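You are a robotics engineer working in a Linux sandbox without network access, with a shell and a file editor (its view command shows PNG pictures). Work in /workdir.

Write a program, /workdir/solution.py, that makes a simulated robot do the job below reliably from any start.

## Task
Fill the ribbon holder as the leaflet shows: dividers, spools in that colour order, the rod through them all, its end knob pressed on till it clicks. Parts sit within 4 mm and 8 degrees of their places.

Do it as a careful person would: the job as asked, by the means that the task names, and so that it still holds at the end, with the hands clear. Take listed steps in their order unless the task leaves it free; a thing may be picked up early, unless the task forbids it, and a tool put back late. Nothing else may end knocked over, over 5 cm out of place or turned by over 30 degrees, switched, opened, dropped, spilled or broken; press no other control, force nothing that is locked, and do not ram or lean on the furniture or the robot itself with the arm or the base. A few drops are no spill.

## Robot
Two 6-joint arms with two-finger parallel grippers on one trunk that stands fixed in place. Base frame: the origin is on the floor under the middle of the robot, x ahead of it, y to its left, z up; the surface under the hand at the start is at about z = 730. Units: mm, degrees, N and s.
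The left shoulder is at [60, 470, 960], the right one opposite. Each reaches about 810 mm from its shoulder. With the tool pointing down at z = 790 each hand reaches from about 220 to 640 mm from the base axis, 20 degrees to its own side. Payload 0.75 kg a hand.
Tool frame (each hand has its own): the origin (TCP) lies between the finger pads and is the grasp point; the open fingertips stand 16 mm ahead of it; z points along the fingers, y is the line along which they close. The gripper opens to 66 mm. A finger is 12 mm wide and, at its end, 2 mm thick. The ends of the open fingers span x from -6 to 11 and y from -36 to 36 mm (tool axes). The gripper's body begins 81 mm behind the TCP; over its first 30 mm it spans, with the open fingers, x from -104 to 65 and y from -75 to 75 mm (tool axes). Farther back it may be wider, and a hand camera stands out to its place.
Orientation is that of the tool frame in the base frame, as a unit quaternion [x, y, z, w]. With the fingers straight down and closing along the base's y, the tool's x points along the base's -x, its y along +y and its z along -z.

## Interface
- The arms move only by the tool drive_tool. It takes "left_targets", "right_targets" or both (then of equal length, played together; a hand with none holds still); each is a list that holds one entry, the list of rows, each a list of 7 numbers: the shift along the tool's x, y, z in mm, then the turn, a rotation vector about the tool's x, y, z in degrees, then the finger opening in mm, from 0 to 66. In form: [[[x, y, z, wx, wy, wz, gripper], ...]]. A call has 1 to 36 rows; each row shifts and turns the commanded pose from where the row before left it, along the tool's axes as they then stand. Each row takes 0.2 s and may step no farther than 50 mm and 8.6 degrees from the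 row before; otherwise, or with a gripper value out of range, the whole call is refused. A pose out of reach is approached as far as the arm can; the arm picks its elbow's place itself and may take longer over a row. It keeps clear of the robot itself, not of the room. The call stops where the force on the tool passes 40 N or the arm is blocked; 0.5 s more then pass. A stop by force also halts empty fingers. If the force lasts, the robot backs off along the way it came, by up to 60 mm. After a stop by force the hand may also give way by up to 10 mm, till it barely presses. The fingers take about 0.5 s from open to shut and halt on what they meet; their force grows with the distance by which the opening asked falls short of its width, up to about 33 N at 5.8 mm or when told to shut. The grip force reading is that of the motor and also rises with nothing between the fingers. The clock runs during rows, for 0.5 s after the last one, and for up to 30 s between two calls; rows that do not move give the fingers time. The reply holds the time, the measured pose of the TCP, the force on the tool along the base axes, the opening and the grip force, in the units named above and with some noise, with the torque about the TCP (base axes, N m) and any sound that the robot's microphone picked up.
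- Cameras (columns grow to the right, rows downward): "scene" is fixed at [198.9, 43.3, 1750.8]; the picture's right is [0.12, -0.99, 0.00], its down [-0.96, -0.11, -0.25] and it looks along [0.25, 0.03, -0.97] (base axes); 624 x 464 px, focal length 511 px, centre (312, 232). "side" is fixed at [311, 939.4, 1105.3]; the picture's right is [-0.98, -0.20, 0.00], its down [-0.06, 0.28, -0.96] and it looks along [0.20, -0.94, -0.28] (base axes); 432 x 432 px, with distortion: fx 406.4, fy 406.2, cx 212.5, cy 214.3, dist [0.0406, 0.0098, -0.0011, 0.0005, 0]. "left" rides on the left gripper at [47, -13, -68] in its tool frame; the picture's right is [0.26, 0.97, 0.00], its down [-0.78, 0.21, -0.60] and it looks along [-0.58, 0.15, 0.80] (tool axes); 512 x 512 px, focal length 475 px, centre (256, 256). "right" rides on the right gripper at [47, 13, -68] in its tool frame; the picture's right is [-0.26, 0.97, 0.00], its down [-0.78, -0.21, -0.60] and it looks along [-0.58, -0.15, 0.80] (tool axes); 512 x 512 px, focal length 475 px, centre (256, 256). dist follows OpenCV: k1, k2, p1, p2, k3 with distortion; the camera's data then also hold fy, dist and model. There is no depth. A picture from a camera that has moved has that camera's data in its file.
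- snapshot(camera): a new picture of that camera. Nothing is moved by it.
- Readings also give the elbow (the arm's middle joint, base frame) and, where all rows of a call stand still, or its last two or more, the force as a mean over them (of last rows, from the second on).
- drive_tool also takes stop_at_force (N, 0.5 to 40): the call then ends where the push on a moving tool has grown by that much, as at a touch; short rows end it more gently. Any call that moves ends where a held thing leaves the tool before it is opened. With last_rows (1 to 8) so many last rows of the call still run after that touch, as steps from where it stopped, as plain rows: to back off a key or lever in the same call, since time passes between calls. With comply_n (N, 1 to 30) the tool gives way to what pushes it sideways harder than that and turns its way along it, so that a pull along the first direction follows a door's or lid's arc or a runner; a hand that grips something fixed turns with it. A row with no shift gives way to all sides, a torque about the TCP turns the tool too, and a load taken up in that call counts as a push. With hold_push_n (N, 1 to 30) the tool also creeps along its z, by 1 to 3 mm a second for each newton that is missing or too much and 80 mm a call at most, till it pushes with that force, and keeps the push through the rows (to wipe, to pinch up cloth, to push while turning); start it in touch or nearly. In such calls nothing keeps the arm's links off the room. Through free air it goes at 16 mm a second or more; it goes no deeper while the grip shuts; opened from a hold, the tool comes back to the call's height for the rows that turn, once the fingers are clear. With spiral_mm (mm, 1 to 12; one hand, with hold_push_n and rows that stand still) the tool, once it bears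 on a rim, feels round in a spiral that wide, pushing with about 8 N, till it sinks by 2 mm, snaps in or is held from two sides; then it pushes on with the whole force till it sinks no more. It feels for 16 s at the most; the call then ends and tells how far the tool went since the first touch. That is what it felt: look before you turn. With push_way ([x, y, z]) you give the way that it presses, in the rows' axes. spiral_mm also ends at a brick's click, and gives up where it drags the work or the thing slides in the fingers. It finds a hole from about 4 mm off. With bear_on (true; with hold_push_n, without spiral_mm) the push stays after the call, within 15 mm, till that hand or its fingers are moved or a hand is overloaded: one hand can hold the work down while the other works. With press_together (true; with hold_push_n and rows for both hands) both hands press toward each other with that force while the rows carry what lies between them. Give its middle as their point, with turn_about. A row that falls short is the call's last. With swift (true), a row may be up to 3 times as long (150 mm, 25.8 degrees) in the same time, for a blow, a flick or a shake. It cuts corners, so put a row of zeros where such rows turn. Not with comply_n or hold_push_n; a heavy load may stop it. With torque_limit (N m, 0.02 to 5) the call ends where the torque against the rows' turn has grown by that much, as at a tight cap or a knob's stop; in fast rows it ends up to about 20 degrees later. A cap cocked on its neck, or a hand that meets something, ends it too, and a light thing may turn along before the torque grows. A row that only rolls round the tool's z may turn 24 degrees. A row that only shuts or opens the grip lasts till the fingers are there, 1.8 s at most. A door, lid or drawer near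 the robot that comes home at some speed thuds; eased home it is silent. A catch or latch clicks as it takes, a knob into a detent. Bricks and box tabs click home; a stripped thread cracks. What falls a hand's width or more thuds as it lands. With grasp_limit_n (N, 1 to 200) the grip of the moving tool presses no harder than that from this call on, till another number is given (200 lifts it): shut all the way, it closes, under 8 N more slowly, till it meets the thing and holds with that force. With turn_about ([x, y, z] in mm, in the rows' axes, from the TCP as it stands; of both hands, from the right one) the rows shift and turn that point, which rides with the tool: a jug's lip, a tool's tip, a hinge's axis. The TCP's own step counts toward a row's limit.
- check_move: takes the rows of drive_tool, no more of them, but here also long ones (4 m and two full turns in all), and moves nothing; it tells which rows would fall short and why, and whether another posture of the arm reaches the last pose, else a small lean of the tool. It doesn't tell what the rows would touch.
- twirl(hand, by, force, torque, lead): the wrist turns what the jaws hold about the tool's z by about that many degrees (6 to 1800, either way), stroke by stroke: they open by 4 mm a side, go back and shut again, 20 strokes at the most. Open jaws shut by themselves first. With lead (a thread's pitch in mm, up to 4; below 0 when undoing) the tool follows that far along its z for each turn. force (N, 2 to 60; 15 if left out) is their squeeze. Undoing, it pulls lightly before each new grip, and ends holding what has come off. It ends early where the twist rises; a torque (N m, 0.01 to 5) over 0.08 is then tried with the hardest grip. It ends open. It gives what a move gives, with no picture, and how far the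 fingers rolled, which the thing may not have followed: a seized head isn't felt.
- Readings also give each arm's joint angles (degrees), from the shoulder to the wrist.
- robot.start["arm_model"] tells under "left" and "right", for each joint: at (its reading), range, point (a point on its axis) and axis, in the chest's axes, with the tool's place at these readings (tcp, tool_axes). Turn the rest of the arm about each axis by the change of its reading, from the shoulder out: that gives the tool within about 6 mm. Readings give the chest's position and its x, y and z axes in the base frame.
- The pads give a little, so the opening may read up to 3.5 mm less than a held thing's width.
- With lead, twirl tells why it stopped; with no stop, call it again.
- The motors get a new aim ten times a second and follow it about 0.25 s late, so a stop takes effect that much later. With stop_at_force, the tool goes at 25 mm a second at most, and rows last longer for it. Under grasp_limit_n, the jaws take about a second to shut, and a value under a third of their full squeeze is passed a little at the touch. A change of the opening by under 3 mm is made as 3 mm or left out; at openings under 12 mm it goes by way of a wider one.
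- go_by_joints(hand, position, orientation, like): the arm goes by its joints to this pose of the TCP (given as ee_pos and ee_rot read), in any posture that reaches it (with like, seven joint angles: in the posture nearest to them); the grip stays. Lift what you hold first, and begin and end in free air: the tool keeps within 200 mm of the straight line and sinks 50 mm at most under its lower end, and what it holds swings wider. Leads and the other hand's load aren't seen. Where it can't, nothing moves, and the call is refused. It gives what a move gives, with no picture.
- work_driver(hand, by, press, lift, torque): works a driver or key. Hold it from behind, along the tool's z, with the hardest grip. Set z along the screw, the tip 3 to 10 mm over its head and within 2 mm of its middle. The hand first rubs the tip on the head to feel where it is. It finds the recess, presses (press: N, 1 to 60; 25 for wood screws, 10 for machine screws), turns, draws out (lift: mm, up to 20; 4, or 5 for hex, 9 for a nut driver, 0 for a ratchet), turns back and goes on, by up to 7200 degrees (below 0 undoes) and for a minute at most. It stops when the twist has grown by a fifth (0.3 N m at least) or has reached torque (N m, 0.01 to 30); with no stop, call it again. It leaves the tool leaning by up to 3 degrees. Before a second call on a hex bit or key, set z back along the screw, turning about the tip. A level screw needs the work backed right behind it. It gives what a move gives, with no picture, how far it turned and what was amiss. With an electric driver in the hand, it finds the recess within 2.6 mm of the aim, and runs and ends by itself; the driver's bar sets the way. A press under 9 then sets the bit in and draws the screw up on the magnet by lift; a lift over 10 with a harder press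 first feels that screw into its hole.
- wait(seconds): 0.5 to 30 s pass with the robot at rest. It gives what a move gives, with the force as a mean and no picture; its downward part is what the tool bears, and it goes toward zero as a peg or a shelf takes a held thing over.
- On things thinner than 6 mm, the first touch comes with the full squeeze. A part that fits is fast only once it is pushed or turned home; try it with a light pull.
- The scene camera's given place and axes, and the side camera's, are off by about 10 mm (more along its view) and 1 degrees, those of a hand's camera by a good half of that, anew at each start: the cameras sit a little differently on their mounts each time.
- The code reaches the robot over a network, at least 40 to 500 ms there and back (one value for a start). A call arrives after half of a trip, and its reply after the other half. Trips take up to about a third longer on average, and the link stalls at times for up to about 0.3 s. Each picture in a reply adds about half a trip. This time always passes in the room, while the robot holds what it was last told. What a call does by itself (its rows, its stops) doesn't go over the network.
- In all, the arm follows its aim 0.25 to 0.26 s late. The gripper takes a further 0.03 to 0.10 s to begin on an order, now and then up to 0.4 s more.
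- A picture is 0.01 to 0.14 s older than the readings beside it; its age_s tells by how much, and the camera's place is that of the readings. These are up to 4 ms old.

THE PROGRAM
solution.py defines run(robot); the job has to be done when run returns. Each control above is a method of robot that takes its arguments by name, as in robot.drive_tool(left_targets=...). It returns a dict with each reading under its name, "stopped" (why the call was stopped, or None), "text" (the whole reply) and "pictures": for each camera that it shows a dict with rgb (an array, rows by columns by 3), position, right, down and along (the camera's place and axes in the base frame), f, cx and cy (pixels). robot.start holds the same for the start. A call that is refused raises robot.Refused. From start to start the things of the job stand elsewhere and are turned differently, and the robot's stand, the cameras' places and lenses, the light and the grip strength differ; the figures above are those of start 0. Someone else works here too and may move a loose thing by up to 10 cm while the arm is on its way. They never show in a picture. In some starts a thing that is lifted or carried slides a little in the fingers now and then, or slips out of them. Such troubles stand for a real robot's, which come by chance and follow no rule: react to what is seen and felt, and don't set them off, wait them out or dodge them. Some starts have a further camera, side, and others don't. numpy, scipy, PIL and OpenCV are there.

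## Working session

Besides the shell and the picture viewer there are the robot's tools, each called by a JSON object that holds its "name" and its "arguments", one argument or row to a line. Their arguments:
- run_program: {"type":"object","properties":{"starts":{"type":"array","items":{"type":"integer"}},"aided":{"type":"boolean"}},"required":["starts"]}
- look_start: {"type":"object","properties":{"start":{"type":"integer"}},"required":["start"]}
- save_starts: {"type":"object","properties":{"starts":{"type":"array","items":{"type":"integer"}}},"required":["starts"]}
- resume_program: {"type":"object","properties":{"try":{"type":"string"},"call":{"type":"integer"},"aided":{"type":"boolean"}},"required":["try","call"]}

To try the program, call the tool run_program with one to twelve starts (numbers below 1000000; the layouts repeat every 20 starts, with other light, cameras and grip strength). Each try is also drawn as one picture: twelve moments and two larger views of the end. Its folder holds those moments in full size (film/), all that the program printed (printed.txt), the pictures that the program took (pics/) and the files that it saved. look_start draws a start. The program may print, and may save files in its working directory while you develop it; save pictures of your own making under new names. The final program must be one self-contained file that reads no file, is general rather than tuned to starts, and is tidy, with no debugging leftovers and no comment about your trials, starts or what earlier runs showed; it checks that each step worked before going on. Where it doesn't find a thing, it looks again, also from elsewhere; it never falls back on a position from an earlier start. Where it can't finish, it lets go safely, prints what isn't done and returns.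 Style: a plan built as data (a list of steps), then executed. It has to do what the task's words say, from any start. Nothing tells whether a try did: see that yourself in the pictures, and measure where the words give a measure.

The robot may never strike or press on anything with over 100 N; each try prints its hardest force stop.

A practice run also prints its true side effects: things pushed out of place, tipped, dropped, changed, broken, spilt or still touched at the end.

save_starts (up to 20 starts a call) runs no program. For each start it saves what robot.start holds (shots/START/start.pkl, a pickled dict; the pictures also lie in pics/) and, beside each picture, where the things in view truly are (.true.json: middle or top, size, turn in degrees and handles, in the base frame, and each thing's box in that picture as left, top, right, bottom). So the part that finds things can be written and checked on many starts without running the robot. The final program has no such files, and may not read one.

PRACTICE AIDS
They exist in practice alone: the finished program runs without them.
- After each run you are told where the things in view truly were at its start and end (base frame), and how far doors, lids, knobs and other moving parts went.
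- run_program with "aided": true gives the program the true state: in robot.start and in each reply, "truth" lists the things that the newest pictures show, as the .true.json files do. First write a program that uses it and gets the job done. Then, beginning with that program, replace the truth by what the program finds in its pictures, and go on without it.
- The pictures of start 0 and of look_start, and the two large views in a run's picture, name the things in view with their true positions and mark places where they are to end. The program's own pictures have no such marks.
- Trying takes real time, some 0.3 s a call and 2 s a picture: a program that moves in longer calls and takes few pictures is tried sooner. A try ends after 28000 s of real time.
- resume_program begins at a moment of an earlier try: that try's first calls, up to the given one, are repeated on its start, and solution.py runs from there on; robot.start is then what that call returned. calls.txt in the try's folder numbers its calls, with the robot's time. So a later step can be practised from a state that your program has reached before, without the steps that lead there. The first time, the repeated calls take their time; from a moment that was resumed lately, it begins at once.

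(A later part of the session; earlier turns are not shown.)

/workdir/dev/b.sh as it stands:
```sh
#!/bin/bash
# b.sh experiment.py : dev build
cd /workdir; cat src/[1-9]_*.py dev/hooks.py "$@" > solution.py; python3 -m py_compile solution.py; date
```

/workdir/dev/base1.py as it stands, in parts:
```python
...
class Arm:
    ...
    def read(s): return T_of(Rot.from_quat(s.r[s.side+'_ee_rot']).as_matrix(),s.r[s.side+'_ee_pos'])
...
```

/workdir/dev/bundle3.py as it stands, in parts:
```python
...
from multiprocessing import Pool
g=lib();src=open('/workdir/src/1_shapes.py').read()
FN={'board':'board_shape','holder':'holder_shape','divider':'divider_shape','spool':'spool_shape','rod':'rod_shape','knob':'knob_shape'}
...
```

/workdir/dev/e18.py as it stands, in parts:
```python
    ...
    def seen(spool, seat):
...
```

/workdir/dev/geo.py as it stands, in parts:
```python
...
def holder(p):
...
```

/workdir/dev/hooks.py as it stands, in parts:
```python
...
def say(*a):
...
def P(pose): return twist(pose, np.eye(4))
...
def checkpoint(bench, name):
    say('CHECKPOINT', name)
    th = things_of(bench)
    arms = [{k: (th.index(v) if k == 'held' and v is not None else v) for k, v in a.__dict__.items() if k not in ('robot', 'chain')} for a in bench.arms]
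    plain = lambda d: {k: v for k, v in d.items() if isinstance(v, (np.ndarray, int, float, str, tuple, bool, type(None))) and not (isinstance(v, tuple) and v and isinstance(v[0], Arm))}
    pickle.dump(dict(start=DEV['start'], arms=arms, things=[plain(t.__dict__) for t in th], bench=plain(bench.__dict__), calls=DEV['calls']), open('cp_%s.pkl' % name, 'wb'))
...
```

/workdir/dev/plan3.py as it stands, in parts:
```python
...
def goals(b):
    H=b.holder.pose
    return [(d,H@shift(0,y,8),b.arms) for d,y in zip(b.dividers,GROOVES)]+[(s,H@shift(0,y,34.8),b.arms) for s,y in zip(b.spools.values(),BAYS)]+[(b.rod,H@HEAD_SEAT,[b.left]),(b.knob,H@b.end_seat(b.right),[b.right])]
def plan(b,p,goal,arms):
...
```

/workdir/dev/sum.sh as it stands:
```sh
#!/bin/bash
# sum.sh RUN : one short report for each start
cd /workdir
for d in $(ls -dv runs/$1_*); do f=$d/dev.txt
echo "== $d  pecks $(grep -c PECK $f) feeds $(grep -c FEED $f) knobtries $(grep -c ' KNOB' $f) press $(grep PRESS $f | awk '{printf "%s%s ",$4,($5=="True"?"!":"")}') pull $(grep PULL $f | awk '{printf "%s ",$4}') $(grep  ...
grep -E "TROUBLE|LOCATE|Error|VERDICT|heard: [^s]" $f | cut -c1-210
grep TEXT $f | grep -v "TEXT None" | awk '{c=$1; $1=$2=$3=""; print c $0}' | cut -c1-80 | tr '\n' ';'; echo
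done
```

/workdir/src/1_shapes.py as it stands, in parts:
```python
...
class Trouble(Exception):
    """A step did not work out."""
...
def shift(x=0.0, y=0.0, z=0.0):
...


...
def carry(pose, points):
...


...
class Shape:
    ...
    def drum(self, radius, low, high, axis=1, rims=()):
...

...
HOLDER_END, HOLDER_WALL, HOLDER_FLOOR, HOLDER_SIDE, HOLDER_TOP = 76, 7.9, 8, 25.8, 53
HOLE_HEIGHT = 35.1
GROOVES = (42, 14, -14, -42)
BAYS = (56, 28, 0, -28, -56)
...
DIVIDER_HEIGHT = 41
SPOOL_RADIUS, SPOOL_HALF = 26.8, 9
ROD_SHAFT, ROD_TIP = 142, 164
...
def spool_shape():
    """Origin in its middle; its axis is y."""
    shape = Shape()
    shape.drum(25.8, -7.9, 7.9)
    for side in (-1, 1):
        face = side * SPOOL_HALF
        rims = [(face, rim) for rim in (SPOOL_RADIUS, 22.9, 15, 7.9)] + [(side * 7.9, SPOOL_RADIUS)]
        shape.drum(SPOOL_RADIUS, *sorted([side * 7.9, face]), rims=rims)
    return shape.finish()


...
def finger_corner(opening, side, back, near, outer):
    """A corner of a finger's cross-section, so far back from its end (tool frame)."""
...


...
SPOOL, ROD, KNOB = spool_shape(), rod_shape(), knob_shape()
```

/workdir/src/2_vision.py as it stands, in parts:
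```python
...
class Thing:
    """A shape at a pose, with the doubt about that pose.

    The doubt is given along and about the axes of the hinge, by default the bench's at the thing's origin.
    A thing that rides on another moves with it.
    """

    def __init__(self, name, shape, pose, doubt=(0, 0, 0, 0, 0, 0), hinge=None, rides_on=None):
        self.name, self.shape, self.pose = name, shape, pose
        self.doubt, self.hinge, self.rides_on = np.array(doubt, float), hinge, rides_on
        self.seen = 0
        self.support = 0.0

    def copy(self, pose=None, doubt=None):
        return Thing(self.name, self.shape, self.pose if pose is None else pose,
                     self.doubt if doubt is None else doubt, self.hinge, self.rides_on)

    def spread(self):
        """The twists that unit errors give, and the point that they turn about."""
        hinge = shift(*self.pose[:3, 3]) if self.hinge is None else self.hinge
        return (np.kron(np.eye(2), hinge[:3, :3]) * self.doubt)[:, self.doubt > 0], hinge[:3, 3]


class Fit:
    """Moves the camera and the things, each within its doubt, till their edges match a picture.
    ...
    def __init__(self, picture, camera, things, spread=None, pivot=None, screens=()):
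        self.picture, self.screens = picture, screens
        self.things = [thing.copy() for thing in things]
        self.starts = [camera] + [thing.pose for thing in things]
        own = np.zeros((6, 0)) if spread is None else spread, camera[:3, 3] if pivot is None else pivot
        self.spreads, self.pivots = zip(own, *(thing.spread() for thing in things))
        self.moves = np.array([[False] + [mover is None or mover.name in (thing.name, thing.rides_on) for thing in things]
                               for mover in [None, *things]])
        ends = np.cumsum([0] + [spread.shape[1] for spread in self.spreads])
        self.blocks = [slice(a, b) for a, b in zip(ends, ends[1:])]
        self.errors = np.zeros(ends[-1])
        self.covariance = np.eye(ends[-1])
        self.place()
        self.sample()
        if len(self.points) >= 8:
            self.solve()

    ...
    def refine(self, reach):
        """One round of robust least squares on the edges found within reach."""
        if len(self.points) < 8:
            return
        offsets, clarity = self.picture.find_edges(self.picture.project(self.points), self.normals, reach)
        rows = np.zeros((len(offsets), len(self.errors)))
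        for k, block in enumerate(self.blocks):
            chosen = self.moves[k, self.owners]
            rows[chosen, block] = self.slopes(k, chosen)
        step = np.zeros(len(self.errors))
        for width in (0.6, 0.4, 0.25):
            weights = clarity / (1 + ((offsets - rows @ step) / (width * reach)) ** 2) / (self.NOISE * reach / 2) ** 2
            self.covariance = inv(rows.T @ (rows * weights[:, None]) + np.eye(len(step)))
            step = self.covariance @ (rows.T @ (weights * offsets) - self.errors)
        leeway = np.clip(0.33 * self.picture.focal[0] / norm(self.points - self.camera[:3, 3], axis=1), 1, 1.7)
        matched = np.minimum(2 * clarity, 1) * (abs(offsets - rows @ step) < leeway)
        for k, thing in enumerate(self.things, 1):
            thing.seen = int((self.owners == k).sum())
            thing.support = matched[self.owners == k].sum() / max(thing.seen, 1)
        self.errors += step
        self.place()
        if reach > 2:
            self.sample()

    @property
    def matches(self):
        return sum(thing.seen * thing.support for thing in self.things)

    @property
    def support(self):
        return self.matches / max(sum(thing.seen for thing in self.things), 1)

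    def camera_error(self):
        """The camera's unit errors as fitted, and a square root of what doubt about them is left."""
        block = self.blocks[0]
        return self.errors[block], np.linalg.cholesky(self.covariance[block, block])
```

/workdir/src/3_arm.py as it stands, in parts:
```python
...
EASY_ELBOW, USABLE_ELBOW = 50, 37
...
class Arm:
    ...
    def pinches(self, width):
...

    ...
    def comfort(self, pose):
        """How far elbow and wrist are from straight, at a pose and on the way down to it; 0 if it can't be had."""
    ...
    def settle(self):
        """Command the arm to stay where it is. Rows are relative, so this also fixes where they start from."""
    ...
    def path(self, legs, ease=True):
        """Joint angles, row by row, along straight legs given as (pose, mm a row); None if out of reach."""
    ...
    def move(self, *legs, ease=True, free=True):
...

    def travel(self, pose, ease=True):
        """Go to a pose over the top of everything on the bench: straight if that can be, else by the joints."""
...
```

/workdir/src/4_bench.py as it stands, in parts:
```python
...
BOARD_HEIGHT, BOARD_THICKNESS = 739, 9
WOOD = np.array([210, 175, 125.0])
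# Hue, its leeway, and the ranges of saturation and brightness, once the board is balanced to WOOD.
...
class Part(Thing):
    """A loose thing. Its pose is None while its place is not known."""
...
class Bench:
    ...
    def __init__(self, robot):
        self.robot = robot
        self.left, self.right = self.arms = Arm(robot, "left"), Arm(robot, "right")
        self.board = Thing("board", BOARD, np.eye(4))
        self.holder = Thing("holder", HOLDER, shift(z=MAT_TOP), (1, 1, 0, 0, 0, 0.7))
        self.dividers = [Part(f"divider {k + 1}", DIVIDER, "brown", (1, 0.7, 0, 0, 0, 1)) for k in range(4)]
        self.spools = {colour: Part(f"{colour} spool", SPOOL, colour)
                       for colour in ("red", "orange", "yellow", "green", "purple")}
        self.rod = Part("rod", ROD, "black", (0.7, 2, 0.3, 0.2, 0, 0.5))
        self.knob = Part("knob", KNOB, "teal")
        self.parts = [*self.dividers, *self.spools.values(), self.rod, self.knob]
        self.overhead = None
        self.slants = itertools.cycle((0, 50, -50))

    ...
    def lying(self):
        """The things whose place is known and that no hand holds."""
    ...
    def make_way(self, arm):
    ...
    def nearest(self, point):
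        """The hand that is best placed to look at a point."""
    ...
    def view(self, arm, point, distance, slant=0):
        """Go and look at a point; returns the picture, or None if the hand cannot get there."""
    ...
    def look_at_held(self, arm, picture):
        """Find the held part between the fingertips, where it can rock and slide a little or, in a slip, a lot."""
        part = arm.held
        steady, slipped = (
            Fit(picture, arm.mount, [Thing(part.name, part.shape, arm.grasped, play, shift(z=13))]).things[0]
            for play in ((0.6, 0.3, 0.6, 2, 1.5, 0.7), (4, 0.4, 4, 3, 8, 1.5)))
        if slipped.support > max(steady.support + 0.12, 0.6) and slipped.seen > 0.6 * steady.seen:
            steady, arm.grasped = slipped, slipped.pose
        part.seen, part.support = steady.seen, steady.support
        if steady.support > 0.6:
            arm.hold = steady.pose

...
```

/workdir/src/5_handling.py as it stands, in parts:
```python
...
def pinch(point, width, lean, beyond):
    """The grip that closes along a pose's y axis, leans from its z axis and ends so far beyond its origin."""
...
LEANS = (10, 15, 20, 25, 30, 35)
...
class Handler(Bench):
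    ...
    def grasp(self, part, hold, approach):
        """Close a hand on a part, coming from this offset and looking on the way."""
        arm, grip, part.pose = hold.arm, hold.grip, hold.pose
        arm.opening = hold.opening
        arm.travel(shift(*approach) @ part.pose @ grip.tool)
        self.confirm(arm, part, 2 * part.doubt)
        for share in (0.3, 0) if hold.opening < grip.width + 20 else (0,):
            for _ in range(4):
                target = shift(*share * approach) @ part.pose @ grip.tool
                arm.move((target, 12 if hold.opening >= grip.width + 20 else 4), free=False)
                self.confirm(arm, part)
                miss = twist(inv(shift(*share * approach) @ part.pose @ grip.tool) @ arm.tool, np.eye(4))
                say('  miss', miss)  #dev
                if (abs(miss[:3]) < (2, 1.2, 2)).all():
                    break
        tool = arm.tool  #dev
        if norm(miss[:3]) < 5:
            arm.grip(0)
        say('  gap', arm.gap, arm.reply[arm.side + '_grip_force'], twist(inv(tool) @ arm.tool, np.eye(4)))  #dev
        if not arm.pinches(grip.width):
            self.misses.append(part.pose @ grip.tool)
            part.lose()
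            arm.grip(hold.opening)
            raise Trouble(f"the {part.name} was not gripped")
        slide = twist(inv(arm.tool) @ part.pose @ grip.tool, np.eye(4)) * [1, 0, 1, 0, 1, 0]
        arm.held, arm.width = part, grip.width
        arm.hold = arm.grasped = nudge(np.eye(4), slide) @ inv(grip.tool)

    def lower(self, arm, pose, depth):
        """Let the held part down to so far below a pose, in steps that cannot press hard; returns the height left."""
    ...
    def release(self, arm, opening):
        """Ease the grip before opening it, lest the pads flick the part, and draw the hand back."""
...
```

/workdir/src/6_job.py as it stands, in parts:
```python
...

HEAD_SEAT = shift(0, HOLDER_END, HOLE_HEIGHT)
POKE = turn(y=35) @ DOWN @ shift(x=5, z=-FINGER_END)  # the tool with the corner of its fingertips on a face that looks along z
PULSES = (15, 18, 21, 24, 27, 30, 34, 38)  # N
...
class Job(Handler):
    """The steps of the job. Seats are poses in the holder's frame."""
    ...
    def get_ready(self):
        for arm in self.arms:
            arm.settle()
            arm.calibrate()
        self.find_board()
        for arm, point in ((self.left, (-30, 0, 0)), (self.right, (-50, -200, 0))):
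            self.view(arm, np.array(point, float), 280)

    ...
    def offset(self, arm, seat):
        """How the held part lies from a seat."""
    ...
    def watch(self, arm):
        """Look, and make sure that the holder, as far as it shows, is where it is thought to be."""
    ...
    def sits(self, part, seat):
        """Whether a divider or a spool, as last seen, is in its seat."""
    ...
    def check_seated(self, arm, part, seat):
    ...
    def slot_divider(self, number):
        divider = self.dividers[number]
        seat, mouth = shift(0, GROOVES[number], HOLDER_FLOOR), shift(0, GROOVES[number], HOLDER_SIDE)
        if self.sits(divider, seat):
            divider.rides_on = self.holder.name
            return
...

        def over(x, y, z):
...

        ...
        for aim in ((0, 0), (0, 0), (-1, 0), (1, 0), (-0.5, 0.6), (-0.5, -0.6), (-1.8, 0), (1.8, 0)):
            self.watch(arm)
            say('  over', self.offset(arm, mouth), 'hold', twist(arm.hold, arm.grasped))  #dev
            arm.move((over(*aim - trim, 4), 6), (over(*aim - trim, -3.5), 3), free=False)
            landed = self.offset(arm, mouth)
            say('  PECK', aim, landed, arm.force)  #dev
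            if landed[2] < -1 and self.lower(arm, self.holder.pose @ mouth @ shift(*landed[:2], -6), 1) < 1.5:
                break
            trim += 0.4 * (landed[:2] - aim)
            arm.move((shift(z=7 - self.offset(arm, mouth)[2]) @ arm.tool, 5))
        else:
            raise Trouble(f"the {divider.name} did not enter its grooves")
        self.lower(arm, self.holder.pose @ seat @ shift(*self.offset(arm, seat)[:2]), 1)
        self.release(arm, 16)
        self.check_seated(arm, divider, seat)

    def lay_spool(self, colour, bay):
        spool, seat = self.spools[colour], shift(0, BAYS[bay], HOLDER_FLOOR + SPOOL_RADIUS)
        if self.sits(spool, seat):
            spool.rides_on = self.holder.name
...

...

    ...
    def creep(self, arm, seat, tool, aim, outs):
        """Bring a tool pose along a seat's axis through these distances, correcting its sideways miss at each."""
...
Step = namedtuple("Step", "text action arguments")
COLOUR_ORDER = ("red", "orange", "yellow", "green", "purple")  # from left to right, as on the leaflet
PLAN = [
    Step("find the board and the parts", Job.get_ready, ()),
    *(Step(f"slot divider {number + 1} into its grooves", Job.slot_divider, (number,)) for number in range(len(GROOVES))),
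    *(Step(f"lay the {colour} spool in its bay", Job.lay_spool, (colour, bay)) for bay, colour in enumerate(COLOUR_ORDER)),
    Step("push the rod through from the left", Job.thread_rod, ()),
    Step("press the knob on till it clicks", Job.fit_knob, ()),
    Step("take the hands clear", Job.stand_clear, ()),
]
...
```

```bash
cd /workdir && cat > dev/sub.py <<'E'
def sub(f,a,b):
    f='/workdir/src/'+{1:'1_shapes',2:'2_vision',3:'3_arm',4:'4_bench',5:'5_handling',6:'6_job'}[f]+'.py'
    s=open(f).read(); assert s.count(a)==1,(f,s.count(a),a); open(f,'w').write(s.replace(a,b))
E
python3 - <<'E'
import sys;sys.path.insert(0,'dev');from sub import sub
sub(1,'SPOOL_RADIUS, SPOOL_HALF = 26.8, 9','SPOOL_RADIUS, SPOOL_HALF = 27, 9')
sub(1,'shape.drum(25.8, -7.9, 7.9)','shape.drum(26, -7.9, 7.9)')
sub(1,'(SPOOL_RADIUS, 22.9, 15, 7.9)','(SPOOL_RADIUS, 23, 15.1, 7.9)')
sub(2,'''            thing.seen = int((self.owners == k).sum())
            thing.support = matched[self.owners == k].sum() / max(thing.seen, 1)
''','''            own = matched[self.moves[k, self.owners]]
            thing.seen, thing.support = len(own), own.sum() / max(len(own), 1)
        self.matches, self.support = matched.sum(), matched.mean()
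''')
sub(2,'''    @property
    def matches(self):
        return sum(thing.seen * thing.support for thing in self.things)

    @property
    def support(self):
        return self.matches / max(sum(thing.seen for thing in self.things), 1)

''','')
sub(2,'''        self.covariance = np.eye(ends[-1])
''','''        self.covariance = np.eye(ends[-1])
        self.matches = self.support = 0.0
''')
sub(2,'''    A thing that rides on another moves with it.
''','''    A thing that rides on another moves with it, and counts toward how well the other is seen.
''')
sub(4,'''        part = arm.held
        steady, slipped = (
            Fit(picture, arm.mount, [Thing(part.name, part.shape, arm.grasped, play, shift(z=13))]).things[0]
''','''        part, back = arm.held, inv(arm.tool)
        screens = [thing.copy(back @ thing.pose) for thing in self.lying()]
        steady, slipped = (
            Fit(picture, arm.mount, [Thing(part.name, part.shape, arm.grasped, play, shift(z=13))], screens=screens).things[0]
''')
sub(5,'''        arm.travel(shift(*approach) @ part.pose @ grip.tool)
''','''        arm.settle()
        arm.travel(shift(*approach) @ part.pose @ grip.tool)
''')
sub(6,'''        self.watch(arm)
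        tips = carry(seat @ inv(arm.hold), [finger_corner(0, 1, 0, near, 0) for near in (0, 1)])
        rim = HOLDER_TOP if bay in (0, len(BAYS) - 1) else HOLDER_FLOOR + DIVIDER_HEIGHT
        self.lower(arm, self.holder.pose @ seat @ shift(z=max(rim + 1 - tips[:, 2].min(), 0)), 0)
        for _ in range(3):
            miss = self.offset(arm, seat)[1]
            say('  centre %.1f' % miss)  #dev
            if abs(miss) < 0.6:
                break
            arm.move((shift(*-miss * self.holder.pose[:3, 1]) @ arm.tool, 2), free=False)
        self.release(arm, arm.width + 5)
        self.check_seated(arm, spool, seat)
''','''        self.seat_spool(arm, seat)

    def seat_spool(self, arm, seat):
        """Let the held spool down in the middle of its bay, as far as the fingers keep clear of the rim."""
        spool = arm.held
        tips = carry(seat @ inv(arm.hold), [finger_corner(0, 1, 0, near, 0) for near in (0, 1)])
        rim = HOLDER_TOP if abs(seat[1, 3]) > GROOVES[0] else HOLDER_FLOOR + DIVIDER_HEIGHT + 0.5
        lowest = max(rim - tips[:, 2].min(), -0.5)
        self.creep(arm, seat, lambda: inv(arm.hold), (0, 0), (max(lowest, 2), max(lowest, 2), lowest))
        self.release(arm, arm.width + 5)
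        self.check_seated(arm, spool, seat)

    def centre_spools(self):
        """Nip any spool that has come to stand at one side of its bay by its top, and set it in the middle."""
        self.inspect()
        for _, (colour, seat) in itertools.product(range(3), SPOOL_SEATS.items()):
            spool = self.spools[colour]
            x, y, _ = (inv(self.holder.pose @ seat) @ spool.pose)[:3, 3]
            if abs(y) < 1.6:
                continue
            say('NIP', colour, '%.1f %.1f' % (x, y))  #dev
            arm, grip = max(itertools.product(self.arms, NIPPING),
                            key=lambda pair: min(pair[0].comfort(self.holder.pose @ seat @ pair[1].tool), EASY_ELBOW))
            self.make_way(arm)
            arm.opening = grip.width + 6
            arm.settle()
            arm.travel(self.holder.pose @ seat @ shift(x, y, 20) @ grip.tool)
            out = self.creep(arm, seat, lambda: grip.tool, (x, 0.7 * y), (12, 9, 6, 3, 0))
            if out < 3:
                arm.grip(0)
            say('  gap', arm.gap)  #dev
            if arm.pinches(grip.width):
                arm.held, arm.width = spool, grip.width
                arm.hold = arm.grasped = inv(shift(z=out) @ grip.tool)
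                self.seat_spool(arm, seat)
            else:
                arm.grip(grip.width + 6)
                arm.move((shift(z=25) @ arm.tool, 7))
                self.check_seated(arm, spool, seat)

    def inspect(self):
        """Look at the holder from close by, and make sure that all dividers and spools sit in it."""
        middle = carry(self.holder.pose, (0, 0, HOLE_HEIGHT))
        arm = self.nearest(middle)
        arm.opening = 66
        self.view(arm, middle, 180)
        self.watch(arm)
        say('INSPECT', *[P(inv(self.holder.pose @ seat) @ self.spools[colour].pose)[:3] for colour, seat in SPOOL_SEATS.items()], np.array([part.support for part in self.parts]) * 100)  #dev
        for part, seat in zip(self.parts, (*DIVIDER_SEATS, *SPOOL_SEATS.values())):
            if not self.sits(part, seat):
                raise Trouble(f"the {part.name} does not sit in its place")
''')
sub(6,'''    def lay_spool(self, colour, bay):
        spool, seat = self.spools[colour], shift(0, BAYS[bay], HOLDER_FLOOR + SPOOL_RADIUS)
''','''    def lay_spool(self, colour):
        spool, seat = self.spools[colour], SPOOL_SEATS[colour]
''')
sub(6,'''        seat, mouth = shift(0, GROOVES[number], HOLDER_FLOOR), shift(0, GROOVES[number], HOLDER_SIDE)
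''','''        seat, mouth = DIVIDER_SEATS[number], shift(0, GROOVES[number], HOLDER_SIDE)
''')
sub(6,'''HEAD_SEAT = shift(0, HOLDER_END, HOLE_HEIGHT)
''','''DIVIDER_SEATS = [shift(0, y, HOLDER_FLOOR) for y in GROOVES]
SPOOL_SEATS = {colour: shift(0, y, HOLDER_FLOOR + SPOOL_RADIUS) for colour, y in zip(COLOUR_ORDER, BAYS)}
HEAD_SEAT = shift(0, HOLDER_END, HOLE_HEIGHT)
NIPPING = [pinch(shift(z=SPOOL_RADIUS - 6), 18, lean, 0) for lean in LEANS]
''')
sub(6,'''COLOUR_ORDER = ("red", "orange", "yellow", "green", "purple")  # from left to right, as on the leaflet
''','')
sub(6,'''Job.lay_spool, (colour, bay)) for bay, colour in enumerate(COLOUR_ORDER)),
''','''Job.lay_spool, (colour,)) for colour in COLOUR_ORDER),
    Step("centre the spools in their bays", Job.centre_spools, ()),
''')
sub(6,'''    Step("take the hands clear"''','''    Step("check that the spools are still centred", Job.centre_spools, ()),
    Step("take the hands clear"''')
sub(4,'''WOOD = np.array''','''COLOUR_ORDER = ("red", "orange", "yellow", "green", "purple")  # from left to right, as on the leaflet
WOOD = np.array''')
sub(4,'''        self.spools = {colour: Part(f"{colour} spool", SPOOL, colour)
                       for colour in ("red", "orange", "yellow", "green", "purple")}
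''','''        self.spools = {colour: Part(f"{colour} spool", SPOOL, colour) for colour in COLOUR_ORDER}
''')
E
sed -i 's/26\.8))/27))/; s/shift(0,y,34.8)/shift(0,y,35)/' dev/plan3.py
sed -i 's/grep -E "TROUBLE|LOCATE|Error|VERDICT|heard: \[^s\]" $f | cut -c1-210/grep -E "TROUBLE|LOCATE|Error|VERDICT|heard: [^s]" $f | sed -E "s, tilts.*,," | cut -c1-170 | head -14/; s/pecks $(grep -c PECK $f)/pecks $(grep -c PECK $f) nips $(grep -c NIP $f)/' dev/sum.sh
sed -i '/^grep TEXT/d' dev/sum.sh; cat dev/sum.sh | tail -4 | cut -c1-200
python3 - <<'E'
s=open('/workdir/dev/hooks.py').read()
s=s.replace("say('CHECKPOINT', name)","name += '2' * os.path.exists('cp_%s.pkl' % name); say('CHECKPOINT', name)")
open('/workdir/dev/hooks.py','w').write(s)
E
dev/b.sh dev/full.py
```

```text
for d in $(ls -dv runs/$1_*); do f=$d/dev.txt
echo "== $d  pecks $(grep -c PECK $f) nips $(grep -c NIP $f) feeds $(grep -c FEED $f) knobtries $(grep -c ' KNOB' $f) press $(grep PRESS $f | awk '{printf "%s%s ",$4,($5=="True"?"!":"")}') pull $(grep
grep -E "TROUBLE|LOCATE|Error|VERDICT|heard: [^s]" $f | sed -E "s, tilts.*,," | cut -c1-170 | head -14
done
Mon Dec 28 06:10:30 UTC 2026
```

{"name": "run_program", "arguments": {
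  "starts": [53,52,55,60],
  "aided": true
}}

```text
start 53: the program ran to its end; ended at 762 s after 464 calls; force stops 0; side effects: none; picture: runs/036_start53/film.png
truly, at the start (base frame, mm): ribbon spool middle [330.0, 25.0, 765.0], turned 0.0 degrees; ribbon spool middle [330.0, -131.0, 765.0], turned 0.0 degrees; ribbon spool middle [330.0, -79.0, 765.0], turned 0.0 degrees; ribbon spool middle [330.0, 77.0, 765.0], turned 0.0 degrees; ribbon spool middle [330.0, -27.0, 765.0], turned 0.0 degrees; divider middle [480.0, -18.0, 759.0], turned -90.0 degrees; divider middle [480.0, -58.0, 759.0], turned -90.0 degrees; divider middle [480.0, -98.0, 759.0], turned -90.0 degrees; divider middle [480.0, -138.0, 759.0], turned -90.0 degrees; spool rod middle [310.0, 374.0, 757.0], turned -179.0 degrees; end knob middle [301.0, 180.0, 748.0], turned 78.0 degrees; ribbon holder middle [440.0, 172.0, 767.0], turned -90.0 degrees; ribbon work board middle [400.0, 172.0, 744.0], turned -90.0 degrees
truly, at the end (base frame, mm): ribbon spool middle [442.0, 234.0, 775.0], turned -179.0 degrees; ribbon spool middle [442.0, 204.0, 775.0], turned -1.0 degrees; ribbon spool middle [438.0, 176.0, 775.0], turned -180.0 degrees; ribbon spool middle [438.0, 148.0, 775.0], turned 0.0 degrees; ribbon spool middle [442.0, 121.0, 775.0], turned 180.0 degrees; divider middle [440.0, 219.0, 769.0], turned -90.0 degrees; divider middle [440.0, 190.0, 769.0], turned -90.0 degrees; divider middle [440.0, 162.0, 769.0], turned -90.0 degrees; divider middle [440.0, 135.0, 769.0], turned -90.0 degrees; spool rod middle [439.0, 181.0, 774.0], turned -164.0 degrees; end knob middle [438.0, 91.0, 774.0], turned 0.0 degrees; leaf pane middle [396.0, 658.0, 739.0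], turned 0.0 degrees; leaf pane middle [393.0, 742.0, 739.0], turned -94.0 degrees; leaf pane middle [501.0, 647.0, 739.0], turned 144.0 degrees; leaf pane middle [494.0, 724.0, 739.0], turned 38.0 degrees; ribbon holder middle [439.0, 177.0, 767.0], turned -90.0 degrees
The ribbon holder is filled.

start 52: the program ran to its end; ended at 905 s after 573 calls; force stops 0; side effects: none; picture: runs/036_start52/film.png
truly, at the start (base frame, mm): ribbon spool middle [380.0, 25.0, 765.0], turned 0.0 degrees; ribbon spool middle [380.0, -131.0, 765.0], turned 0.0 degrees; ribbon spool middle [380.0, -79.0, 765.0], turned 0.0 degrees; ribbon spool middle [380.0, 77.0, 765.0], turned 0.0 degrees; ribbon spool middle [380.0, -27.0, 765.0], turned 0.0 degrees; divider middle [530.0, -18.0, 759.0], turned -90.0 degrees; divider middle [530.0, -58.0, 759.0], turned -90.0 degrees; divider middle [530.0, -98.0, 759.0], turned -90.0 degrees; divider middle [530.0, -138.0, 759.0], turned -90.0 degrees; spool rod middle [360.0, 374.0, 757.0], turned -179.0 degrees; end knob middle [402.0, 276.0, 748.0], turned -127.0 degrees; ribbon holder middle [490.0, 172.0, 767.0], turned -90.0 degrees; ribbon work board middle [450.0, 172.0, 744.0], turned -90.0 degrees; ribbon holder leaflet middle [779.0, 151.0, 863.0], turned -96.0 degrees
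truly, at the end (base frame, mm): ribbon spool middle [495.0, 228.0, 775.0], turned 178.0 degrees; ribbon spool middle [491.0, 199.0, 775.0], turned 0.0 degrees; ribbon spool middle [491.0, 170.0, 775.0], turned 177.0 degrees; ribbon spool middle [493.0, 143.0, 775.0], turned -2.0 degrees; ribbon spool middle [491.0, 115.0, 775.0], turned 178.0 degrees; divider middle [493.0, 213.0, 769.0], turned 88.0 degrees; divider middle [493.0, 185.0, 769.0], turned 88.0 degrees; divider middle [492.0, 157.0, 769.0], turned 89.0 degrees; divider middle [491.0, 129.0, 769.0], turned 89.0 degrees; spool rod middle [491.0, 175.0, 774.0], turned -166.0 degrees; end knob middle [489.0, 86.0, 774.0], turned -2.0 degrees; leaf pane middle [446.0, 658.0, 739.0], turned 0.0 degrees; leaf pane middle [444.0, 742.0, 739.0], turned -94.0 degrees; leaf pane middle [552.0, 646.0, 739.0], turned 144.0 degrees; leaf pane middle [545.0, 724.0, 739.0], turned 38.0 degrees
Trying to press the knob on till it clicks: the knob is not where it was expected.
Trying to check that the spools are still centred: the purple spool does not sit in its place.
Trying to check that the spools are still centred: the purple spool does not sit in its place.
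Trying to check that the spools are still centred: the purple spool does not sit in its place.
Trying to check that the spools are still centred: the purple spool does not sit in its place.
Trying to check that the spools are still centred: the purple spool does not sit in its place.
Trying to check that the spools are still centred: the purple spool does not sit in its place.
Not done: check that the spools are still centred.

start 55: the program ran to its end; ended at 863 s after 500 calls; force stops 0; side effects: none; picture: runs/036_start55/film.png
truly, at the start (base frame, mm): ribbon spool middle [330.0, 25.0, 765.0], turned 0.0 degrees; ribbon spool middle [330.0, -131.0, 765.0], turned 0.0 degrees; ribbon spool middle [330.0, -79.0, 765.0], turned 0.0 degrees; ribbon spool middle [330.0, 77.0, 765.0], turned 0.0 degrees; ribbon spool middle [330.0, -27.0, 765.0], turned 0.0 degrees; divider middle [480.0, -18.0, 759.0], turned -90.0 degrees; divider middle [480.0, -58.0, 759.0], turned -90.0 degrees; divider middle [480.0, -98.0, 759.0], turned -90.0 degrees; divider middle [480.0, -138.0, 759.0], turned -90.0 degrees; spool rod middle [310.0, 374.0, 757.0], turned -179.0 degrees; end knob middle [357.0, 166.0, 748.0], turned 152.0 degrees; ribbon holder middle [440.0, 172.0, 767.0], turned -90.0 degrees; ribbon work board middle [400.0, 172.0, 744.0], turned -90.0 degrees; ribbon holder leaflet middle [716.0, 116.0, 863.0], turned -96.0 degrees
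truly, at the end (base frame, mm): ribbon spool middle [441.0, 228.0, 775.0], turned -2.0 degrees; ribbon spool middle [442.0, 201.0, 775.0], turned -2.0 degrees; ribbon spool middle [439.0, 171.0, 775.0], turned 179.0 degrees; ribbon spool middle [439.0, 143.0, 775.0], turned -1.0 degrees; ribbon spool middle [443.0, 116.0, 775.0], turned 177.0 degrees; divider middle [443.0, 214.0, 769.0], turned -91.0 degrees; divider middle [441.0, 186.0, 769.0], turned -92.0 degrees; divider middle [441.0, 158.0, 769.0], turned -91.0 degrees; divider middle [440.0, 130.0, 769.0], turned 89.0 degrees; spool rod middle [441.0, 175.0, 774.0], turned -165.0 degrees; end knob middle [440.0, 86.0, 774.0], turned 179.0 degrees; leaf pane middle [396.0, 658.0, 739.0], turned 0.0 degrees; leaf pane middle [394.0, 742.0, 739.0], turned -94.0 degrees; leaf pane middle [502.0, 646.0, 739.0], turned 144.0 degrees; leaf pane middle [495.0, 724.0, 739.0], turned 38.0 degrees; ribbon holder middle [441.0, 172.0, 767.0], turned -91.0 degrees
The ribbon holder is filled.

start 60: the program ran to its end; ended at 886 s after 582 calls; force stops 0; side effects: none; picture: runs/036_start60/film.png
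truly, at the start (base frame, mm): ribbon spool middle [380.0, -25.0, 765.0], turned 0.0 degrees; ribbon spool middle [380.0, -181.0, 765.0], turned 0.0 degrees; ribbon spool middle [380.0, -129.0, 765.0], turned 0.0 degrees; ribbon spool middle [380.0, 27.0, 765.0], turned 0.0 degrees; ribbon spool middle [380.0, -77.0, 765.0], turned 0.0 degrees; divider middle [530.0, -68.0, 759.0], turned -90.0 degrees; divider middle [530.0, -108.0, 759.0], turned -90.0 degrees; divider middle [530.0, -148.0, 759.0], turned -90.0 degrees; divider middle [530.0, -188.0, 759.0], turned -90.0 degrees; spool rod middle [360.0, 324.0, 757.0], turned -179.0 degrees; end knob middle [346.0, 133.0, 748.0], turned 7.0 degrees; ribbon work board middle [450.0, 122.0, 744.0], turned -90.0 degrees; ribbon holder middle [490.0, 122.0, 767.0], turned -90.0 degrees
truly, at the end (base frame, mm): ribbon spool middle [490.0, 175.0, 775.0], turned 174.0 degrees; ribbon spool middle [488.0, 147.0, 775.0], turned 0.0 degrees; ribbon spool middle [487.0, 120.0, 775.0], turned 0.0 degrees; ribbon spool middle [492.0, 91.0, 775.0], turned 0.0 degrees; ribbon spool middle [490.0, 63.0, 775.0], turned -180.0 degrees; divider middle [489.0, 161.0, 769.0], turned -90.0 degrees; divider middle [490.0, 133.0, 769.0], turned -90.0 degrees; divider middle [490.0, 104.0, 769.0], turned -90.0 degrees; divider middle [490.0, 76.0, 769.0], turned -90.0 degrees; spool rod middle [489.0, 122.0, 774.0], turned -164.0 degrees; end knob middle [489.0, 33.0, 774.0], turned 180.0 degrees; leaf pane middle [446.0, 608.0, 739.0], turned 0.0 degrees; leaf pane middle [444.0, 692.0, 739.0], turned -94.0 degrees; leaf pane middle [552.0, 596.0, 739.0], turned 144.0 degrees
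Trying to lay the purple spool in its bay: the purple spool slipped out of the fingers.
Trying to check that the spools are still centred: the yellow spool does not sit in its place.
Trying to check that the spools are still centred: the yellow spool does not sit in its place.
Trying to check that the spools are still centred: the yellow spool does not sit in its place.
Trying to check that the spools are still centred: the yellow spool does not sit in its place.
Trying to check that the spools are still centred: the yellow spool does not sit in its place.
Trying to check that the spools are still centred: the yellow spool does not sit in its place.
Not done: check that the spools are still centred.
```

```bash
cd /workdir && for s in 52 53 55 60; do echo == $s; grep -E "calibrate|SEATED .* spool|NIP|INSPECT|VERDICT" runs/036_start$s/dev.txt | sed -E 's/ holder.*//; s/ tilts.*//; s/(SEATED [a-z]+) spool/\1/' | tr -s ' ' | cut -c1-190 | grep -v calib | awk '/INSPECT/{n++; if(n>3) next} {print}'; done; grep -A4 "CHECKPOINT fit_knob" runs/036_start60/dev.txt | cut -c1-250
```

```text
== 52
[c232 t391] SEATED red [2.5 0.9 0.3 0.2 0. 0.1]
[c277 t461] SEATED orange [-3.7 -0.3 0.8 0.2 -0. -0.2]
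[c302 t500] SEATED yellow [-3.9 -1.2 0.5 -0. -0. -1.4]
[c326 t533] SEATED green [ 1. -0.7 -0. -0.6 -0. -0.6]
[c350 t566] SEATED purple [-2.8 -2. 0.2 -0.2 -0. -1.5]
[c353 t570] INSPECT [ 3.3 1. -0.1] [-2.5 -0.2 0.6] [-4.4 -1.1 0.5] [ 0.8 -0.3 0.2] [-3.2 -1.8 0.1] [80.4 74.7 85.4 82.4 85.7 87.5 99.2 93.4 96.3 0. 0. ]
[c353 t570] NIP purple -3.2 -1.8
[c376 t596] SEATED purple [ 1.2 -2.7 -0.2 -0.1 -0. -0.7]
[c376 t596] NIP purple 1.2 -2.7
[c399 t622] SEATED purple [-0.5 -0.6 0.4 -0.2 -0. -0.8]
[c540 t848] INSPECT [ 1.6 2.5 -0.8] [-0.7 0.5 -1.2] [-1.6 -1.7 0.3] [ 1.9 -0.6 -0.8] [ 0.3 9.2 -2.5] [ 83. 84.7 79.9 88.1 75.9 83.3 92. 96.9 36.8 39.9 100. ]
[c546 t860] INSPECT [ 1.8 2. -1. ] [-0.8 0.7 -1. ] [-1.9 -1.6 0.7] [ 1.4 -0.6 -0.1] [ 0.3 9.2 -2.5] [ 82.8 84.9 82. 94.2 90.1 80.9 94. 97.8 33.2 57.6 100. ]
[c573 t905] VERDICT div 0.7 spool 1.9 spool y [ 1. -0. -1. 0. -0.] x [ 1.5 -1.9 -1.2 1.4 0. ] rod [ -1.3 4. 774. ] knob [ -1.3 -85.1 774. ]
== 53
[c221 t392] SEATED red [ 0.4 1.2 0.6 0. -0. 1.1]
[c266 t463] SEATED orange [ 1.8 -0.6 1.1 0.2 0. -0.2]
[c290 t498] SEATED yellow [-2.6 -0.4 0.8 -0.1 -0. 0.3]
[c314 t530] SEATED green [-3.4 -0.5 0.5 -0.9 -0. -0.4]
[c338 t563] SEATED purple [ 2.9 0.3 0. -1.1 -0. -0.8]
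[c341 t566] INSPECT [ 0.7 1.2 -0.2] [ 1.1 -0.6 0.3] [-3.7 -0.6 0.5] [-2.8 0.1 0.4] [ 2.9 0.7 -0.1] [78.9 85.2 80.2 75.6 91.8 83.1 98. 93.2 95.2 0. 0. ]
[c461 t757] INSPECT [1.8 1.3 0.1] [ 1.8 -0.5 -0.5] [-1.6 -0.8 -0.3] [-0. -0.9 -1.5] [ 3.6 -0.3 -2.3] [ 80. 89.5 77.5 64.2 95.6 92. 96.2 97.1 92.8 74.1 100. ]
[c464 t762] VERDICT div 0.8 spool 2.7 spool y [ 1.5 -0.5 -0.5 -0.5 0.5] x [ 1.4 1.7 -2. -1.7 2.6] rod [ -1. 4.5 774. ] knob [ -1. -85.5 774. ]
== 55
[c212 t396] SEATED red [-1.7 -0.3 0.4 0.2 0. -0.4]
[c257 t472] SEATED orange [-4.1 -2.7 1. -0.3 -0. -1. ]
[c281 t509] SEATED yellow [-1.5 -1.4 1. -1.2 -0. -0.5]
[c305 t544] SEATED green [-2.8 -0.7 0.2 -1.3 -0. -1.1]
[c329 t581] SEATED purple [ 2.6 1.1 0.5 -0.2 -0. 0. ]
[c332 t585] INSPECT [-1.2 -0.5 0.4] [-4. -2.7 1. ] [-2.5 -1.3 0.6] [-3.8 0.2 0.5] [2.2 1.1 0.4] [88.3 76.9 77.9 70.4 87.4 96.8 90.8 96.5 90. 0. 94.7]
[c332 t585] NIP orange -4.0 -2.7
[c355 t615] SEATED orange [-0.4 1.1 1.2 0.3 0. -0.3]
[c497 t857] INSPECT [-1.3 -0.3 0.1] [-0.1 1. 0.5] [-2.7 -1. 0.7] [-2.9 -0.3 0.6] [2.1 0.5 0.2] [87.9 93.3 73.1 74.1 76.2 88.6 92.6 91.4 82.8 62.5 0. ]
[c500 t863] VERDICT div 1.4 spool 2.5 spool y [-0. 1. -1. -1. 0.] x [-0.9 0.4 -2.2 -1.9 2.4] rod [ -0.3 3. 774. ] knob [ -0.3 -86. 774. ]
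== 60
[c218 t331] SEATED red [-4. -0.3 0.9 -0.3 0. -1.3]
[c264 t403] SEATED orange [-0.6 -0.8 0.7 0. -0. -0.9]
[c311 t475] SEATED yellow [-2.4 1. 0.8 0.2 -0. 0.3]
[c337 t509] SEATED green [ 0.2 1.2 0.3 -0.1 0. -0.3]
[c384 t592] SEATED purple [-3.2 1.6 1.4 -0.3 -0. -0.9]
[c387 t595] INSPECT [-3.7 0.4 0.2] [-0.9 -0.1 0.4] [-3.7 1.4 0.7] [ 0.9 2.2 -0.1] [-4.3 2.1 0.8] [69.7 66. 62.5 79.7 97.3 93.2 88.8 89.5 92.6 0. 0. ]
[c387 t595] NIP green 0.9 2.2
[c410 t622] SEATED green [ 1.6 0.4 0.3 0.1 -0. 0.6]
[c410 t622] NIP purple -3.8 1.8
[c433 t650] SEATED purple [ 0.5 0.2 0.2 0.1 -0. 0.5]
[c549 t828] INSPECT [ 0.9 2.1 -0.6] [-2.8 0.4 -1.2] [ 2.2 14.6 -4.9] [ 2.5 -0.4 -0.8] [ 2.4 -0.9 -1.7] [ 73. 70.8 57.7 71.5 71.8 92.7 34.5 82.6 83.3 15.6 100. ]
[c555 t839] INSPECT [ 1. 1.7 -0.8] [-1.5 0.2 -0.3] [ 2.2 14.6 -4.9] [ 2.1 -0.2 -0.3] [ 1.6 -0.6 -0.7] [76.3 78.9 62.9 69.3 77.1 96.1 36.6 85.2 85.7 12.8 80. ]
[c582 t886] VERDICT div 1.0 spool 3.2 spool y [0.5 0.5 1.5 0.5 0.5] x [ 0.2 -1.8 -2.8 2.2 0.2] rod [ -0.8 3.5 774. ] knob [ -0.8 -85.5 774. ]
[c542 t810] CHECKPOINT fit_knob
[c548 t828]   look l n1260 sup0.74 dtool [-3.2 -0.4  0.8 -0.2 -0.2 -0.1] board:207/0.87 holder:1053/0.71 d1:55/0.78 d2:31/0.73 d3:75/0.55 d4:42/0.67 red:75/0.54 orange:112/0.90 yellow:55/0.33 green:156/0.81 purple:133/0.62 rod:34/0.23 
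[c549 t828]   look l n1261 sup0.78 dtool [-0.2 -0.3 -0.2  0.1  0.   0. ] board:208/0.86 holder:1053/0.76 d1:55/0.73 d2:31/0.71 d3:75/0.58 d4:42/0.72 red:70/0.72 orange:113/0.93 yellow:59/0.34 green:152/0.83 purple:137/0.83 rod:34/0.16 
[c549 t828] INSPECT [ 0.9  2.1 -0.6] [-2.8  0.4 -1.2] [ 2.2 14.6 -4.9] [ 2.5 -0.4 -0.8] [ 2.4 -0.9 -1.7] [ 73.   70.8  57.7  71.5  71.8  92.7  34.5  82.6  83.3  15.6 100. ]
[c549 t828] TROUBLE check that the spools are still centred the yellow spool does not sit in its place
```

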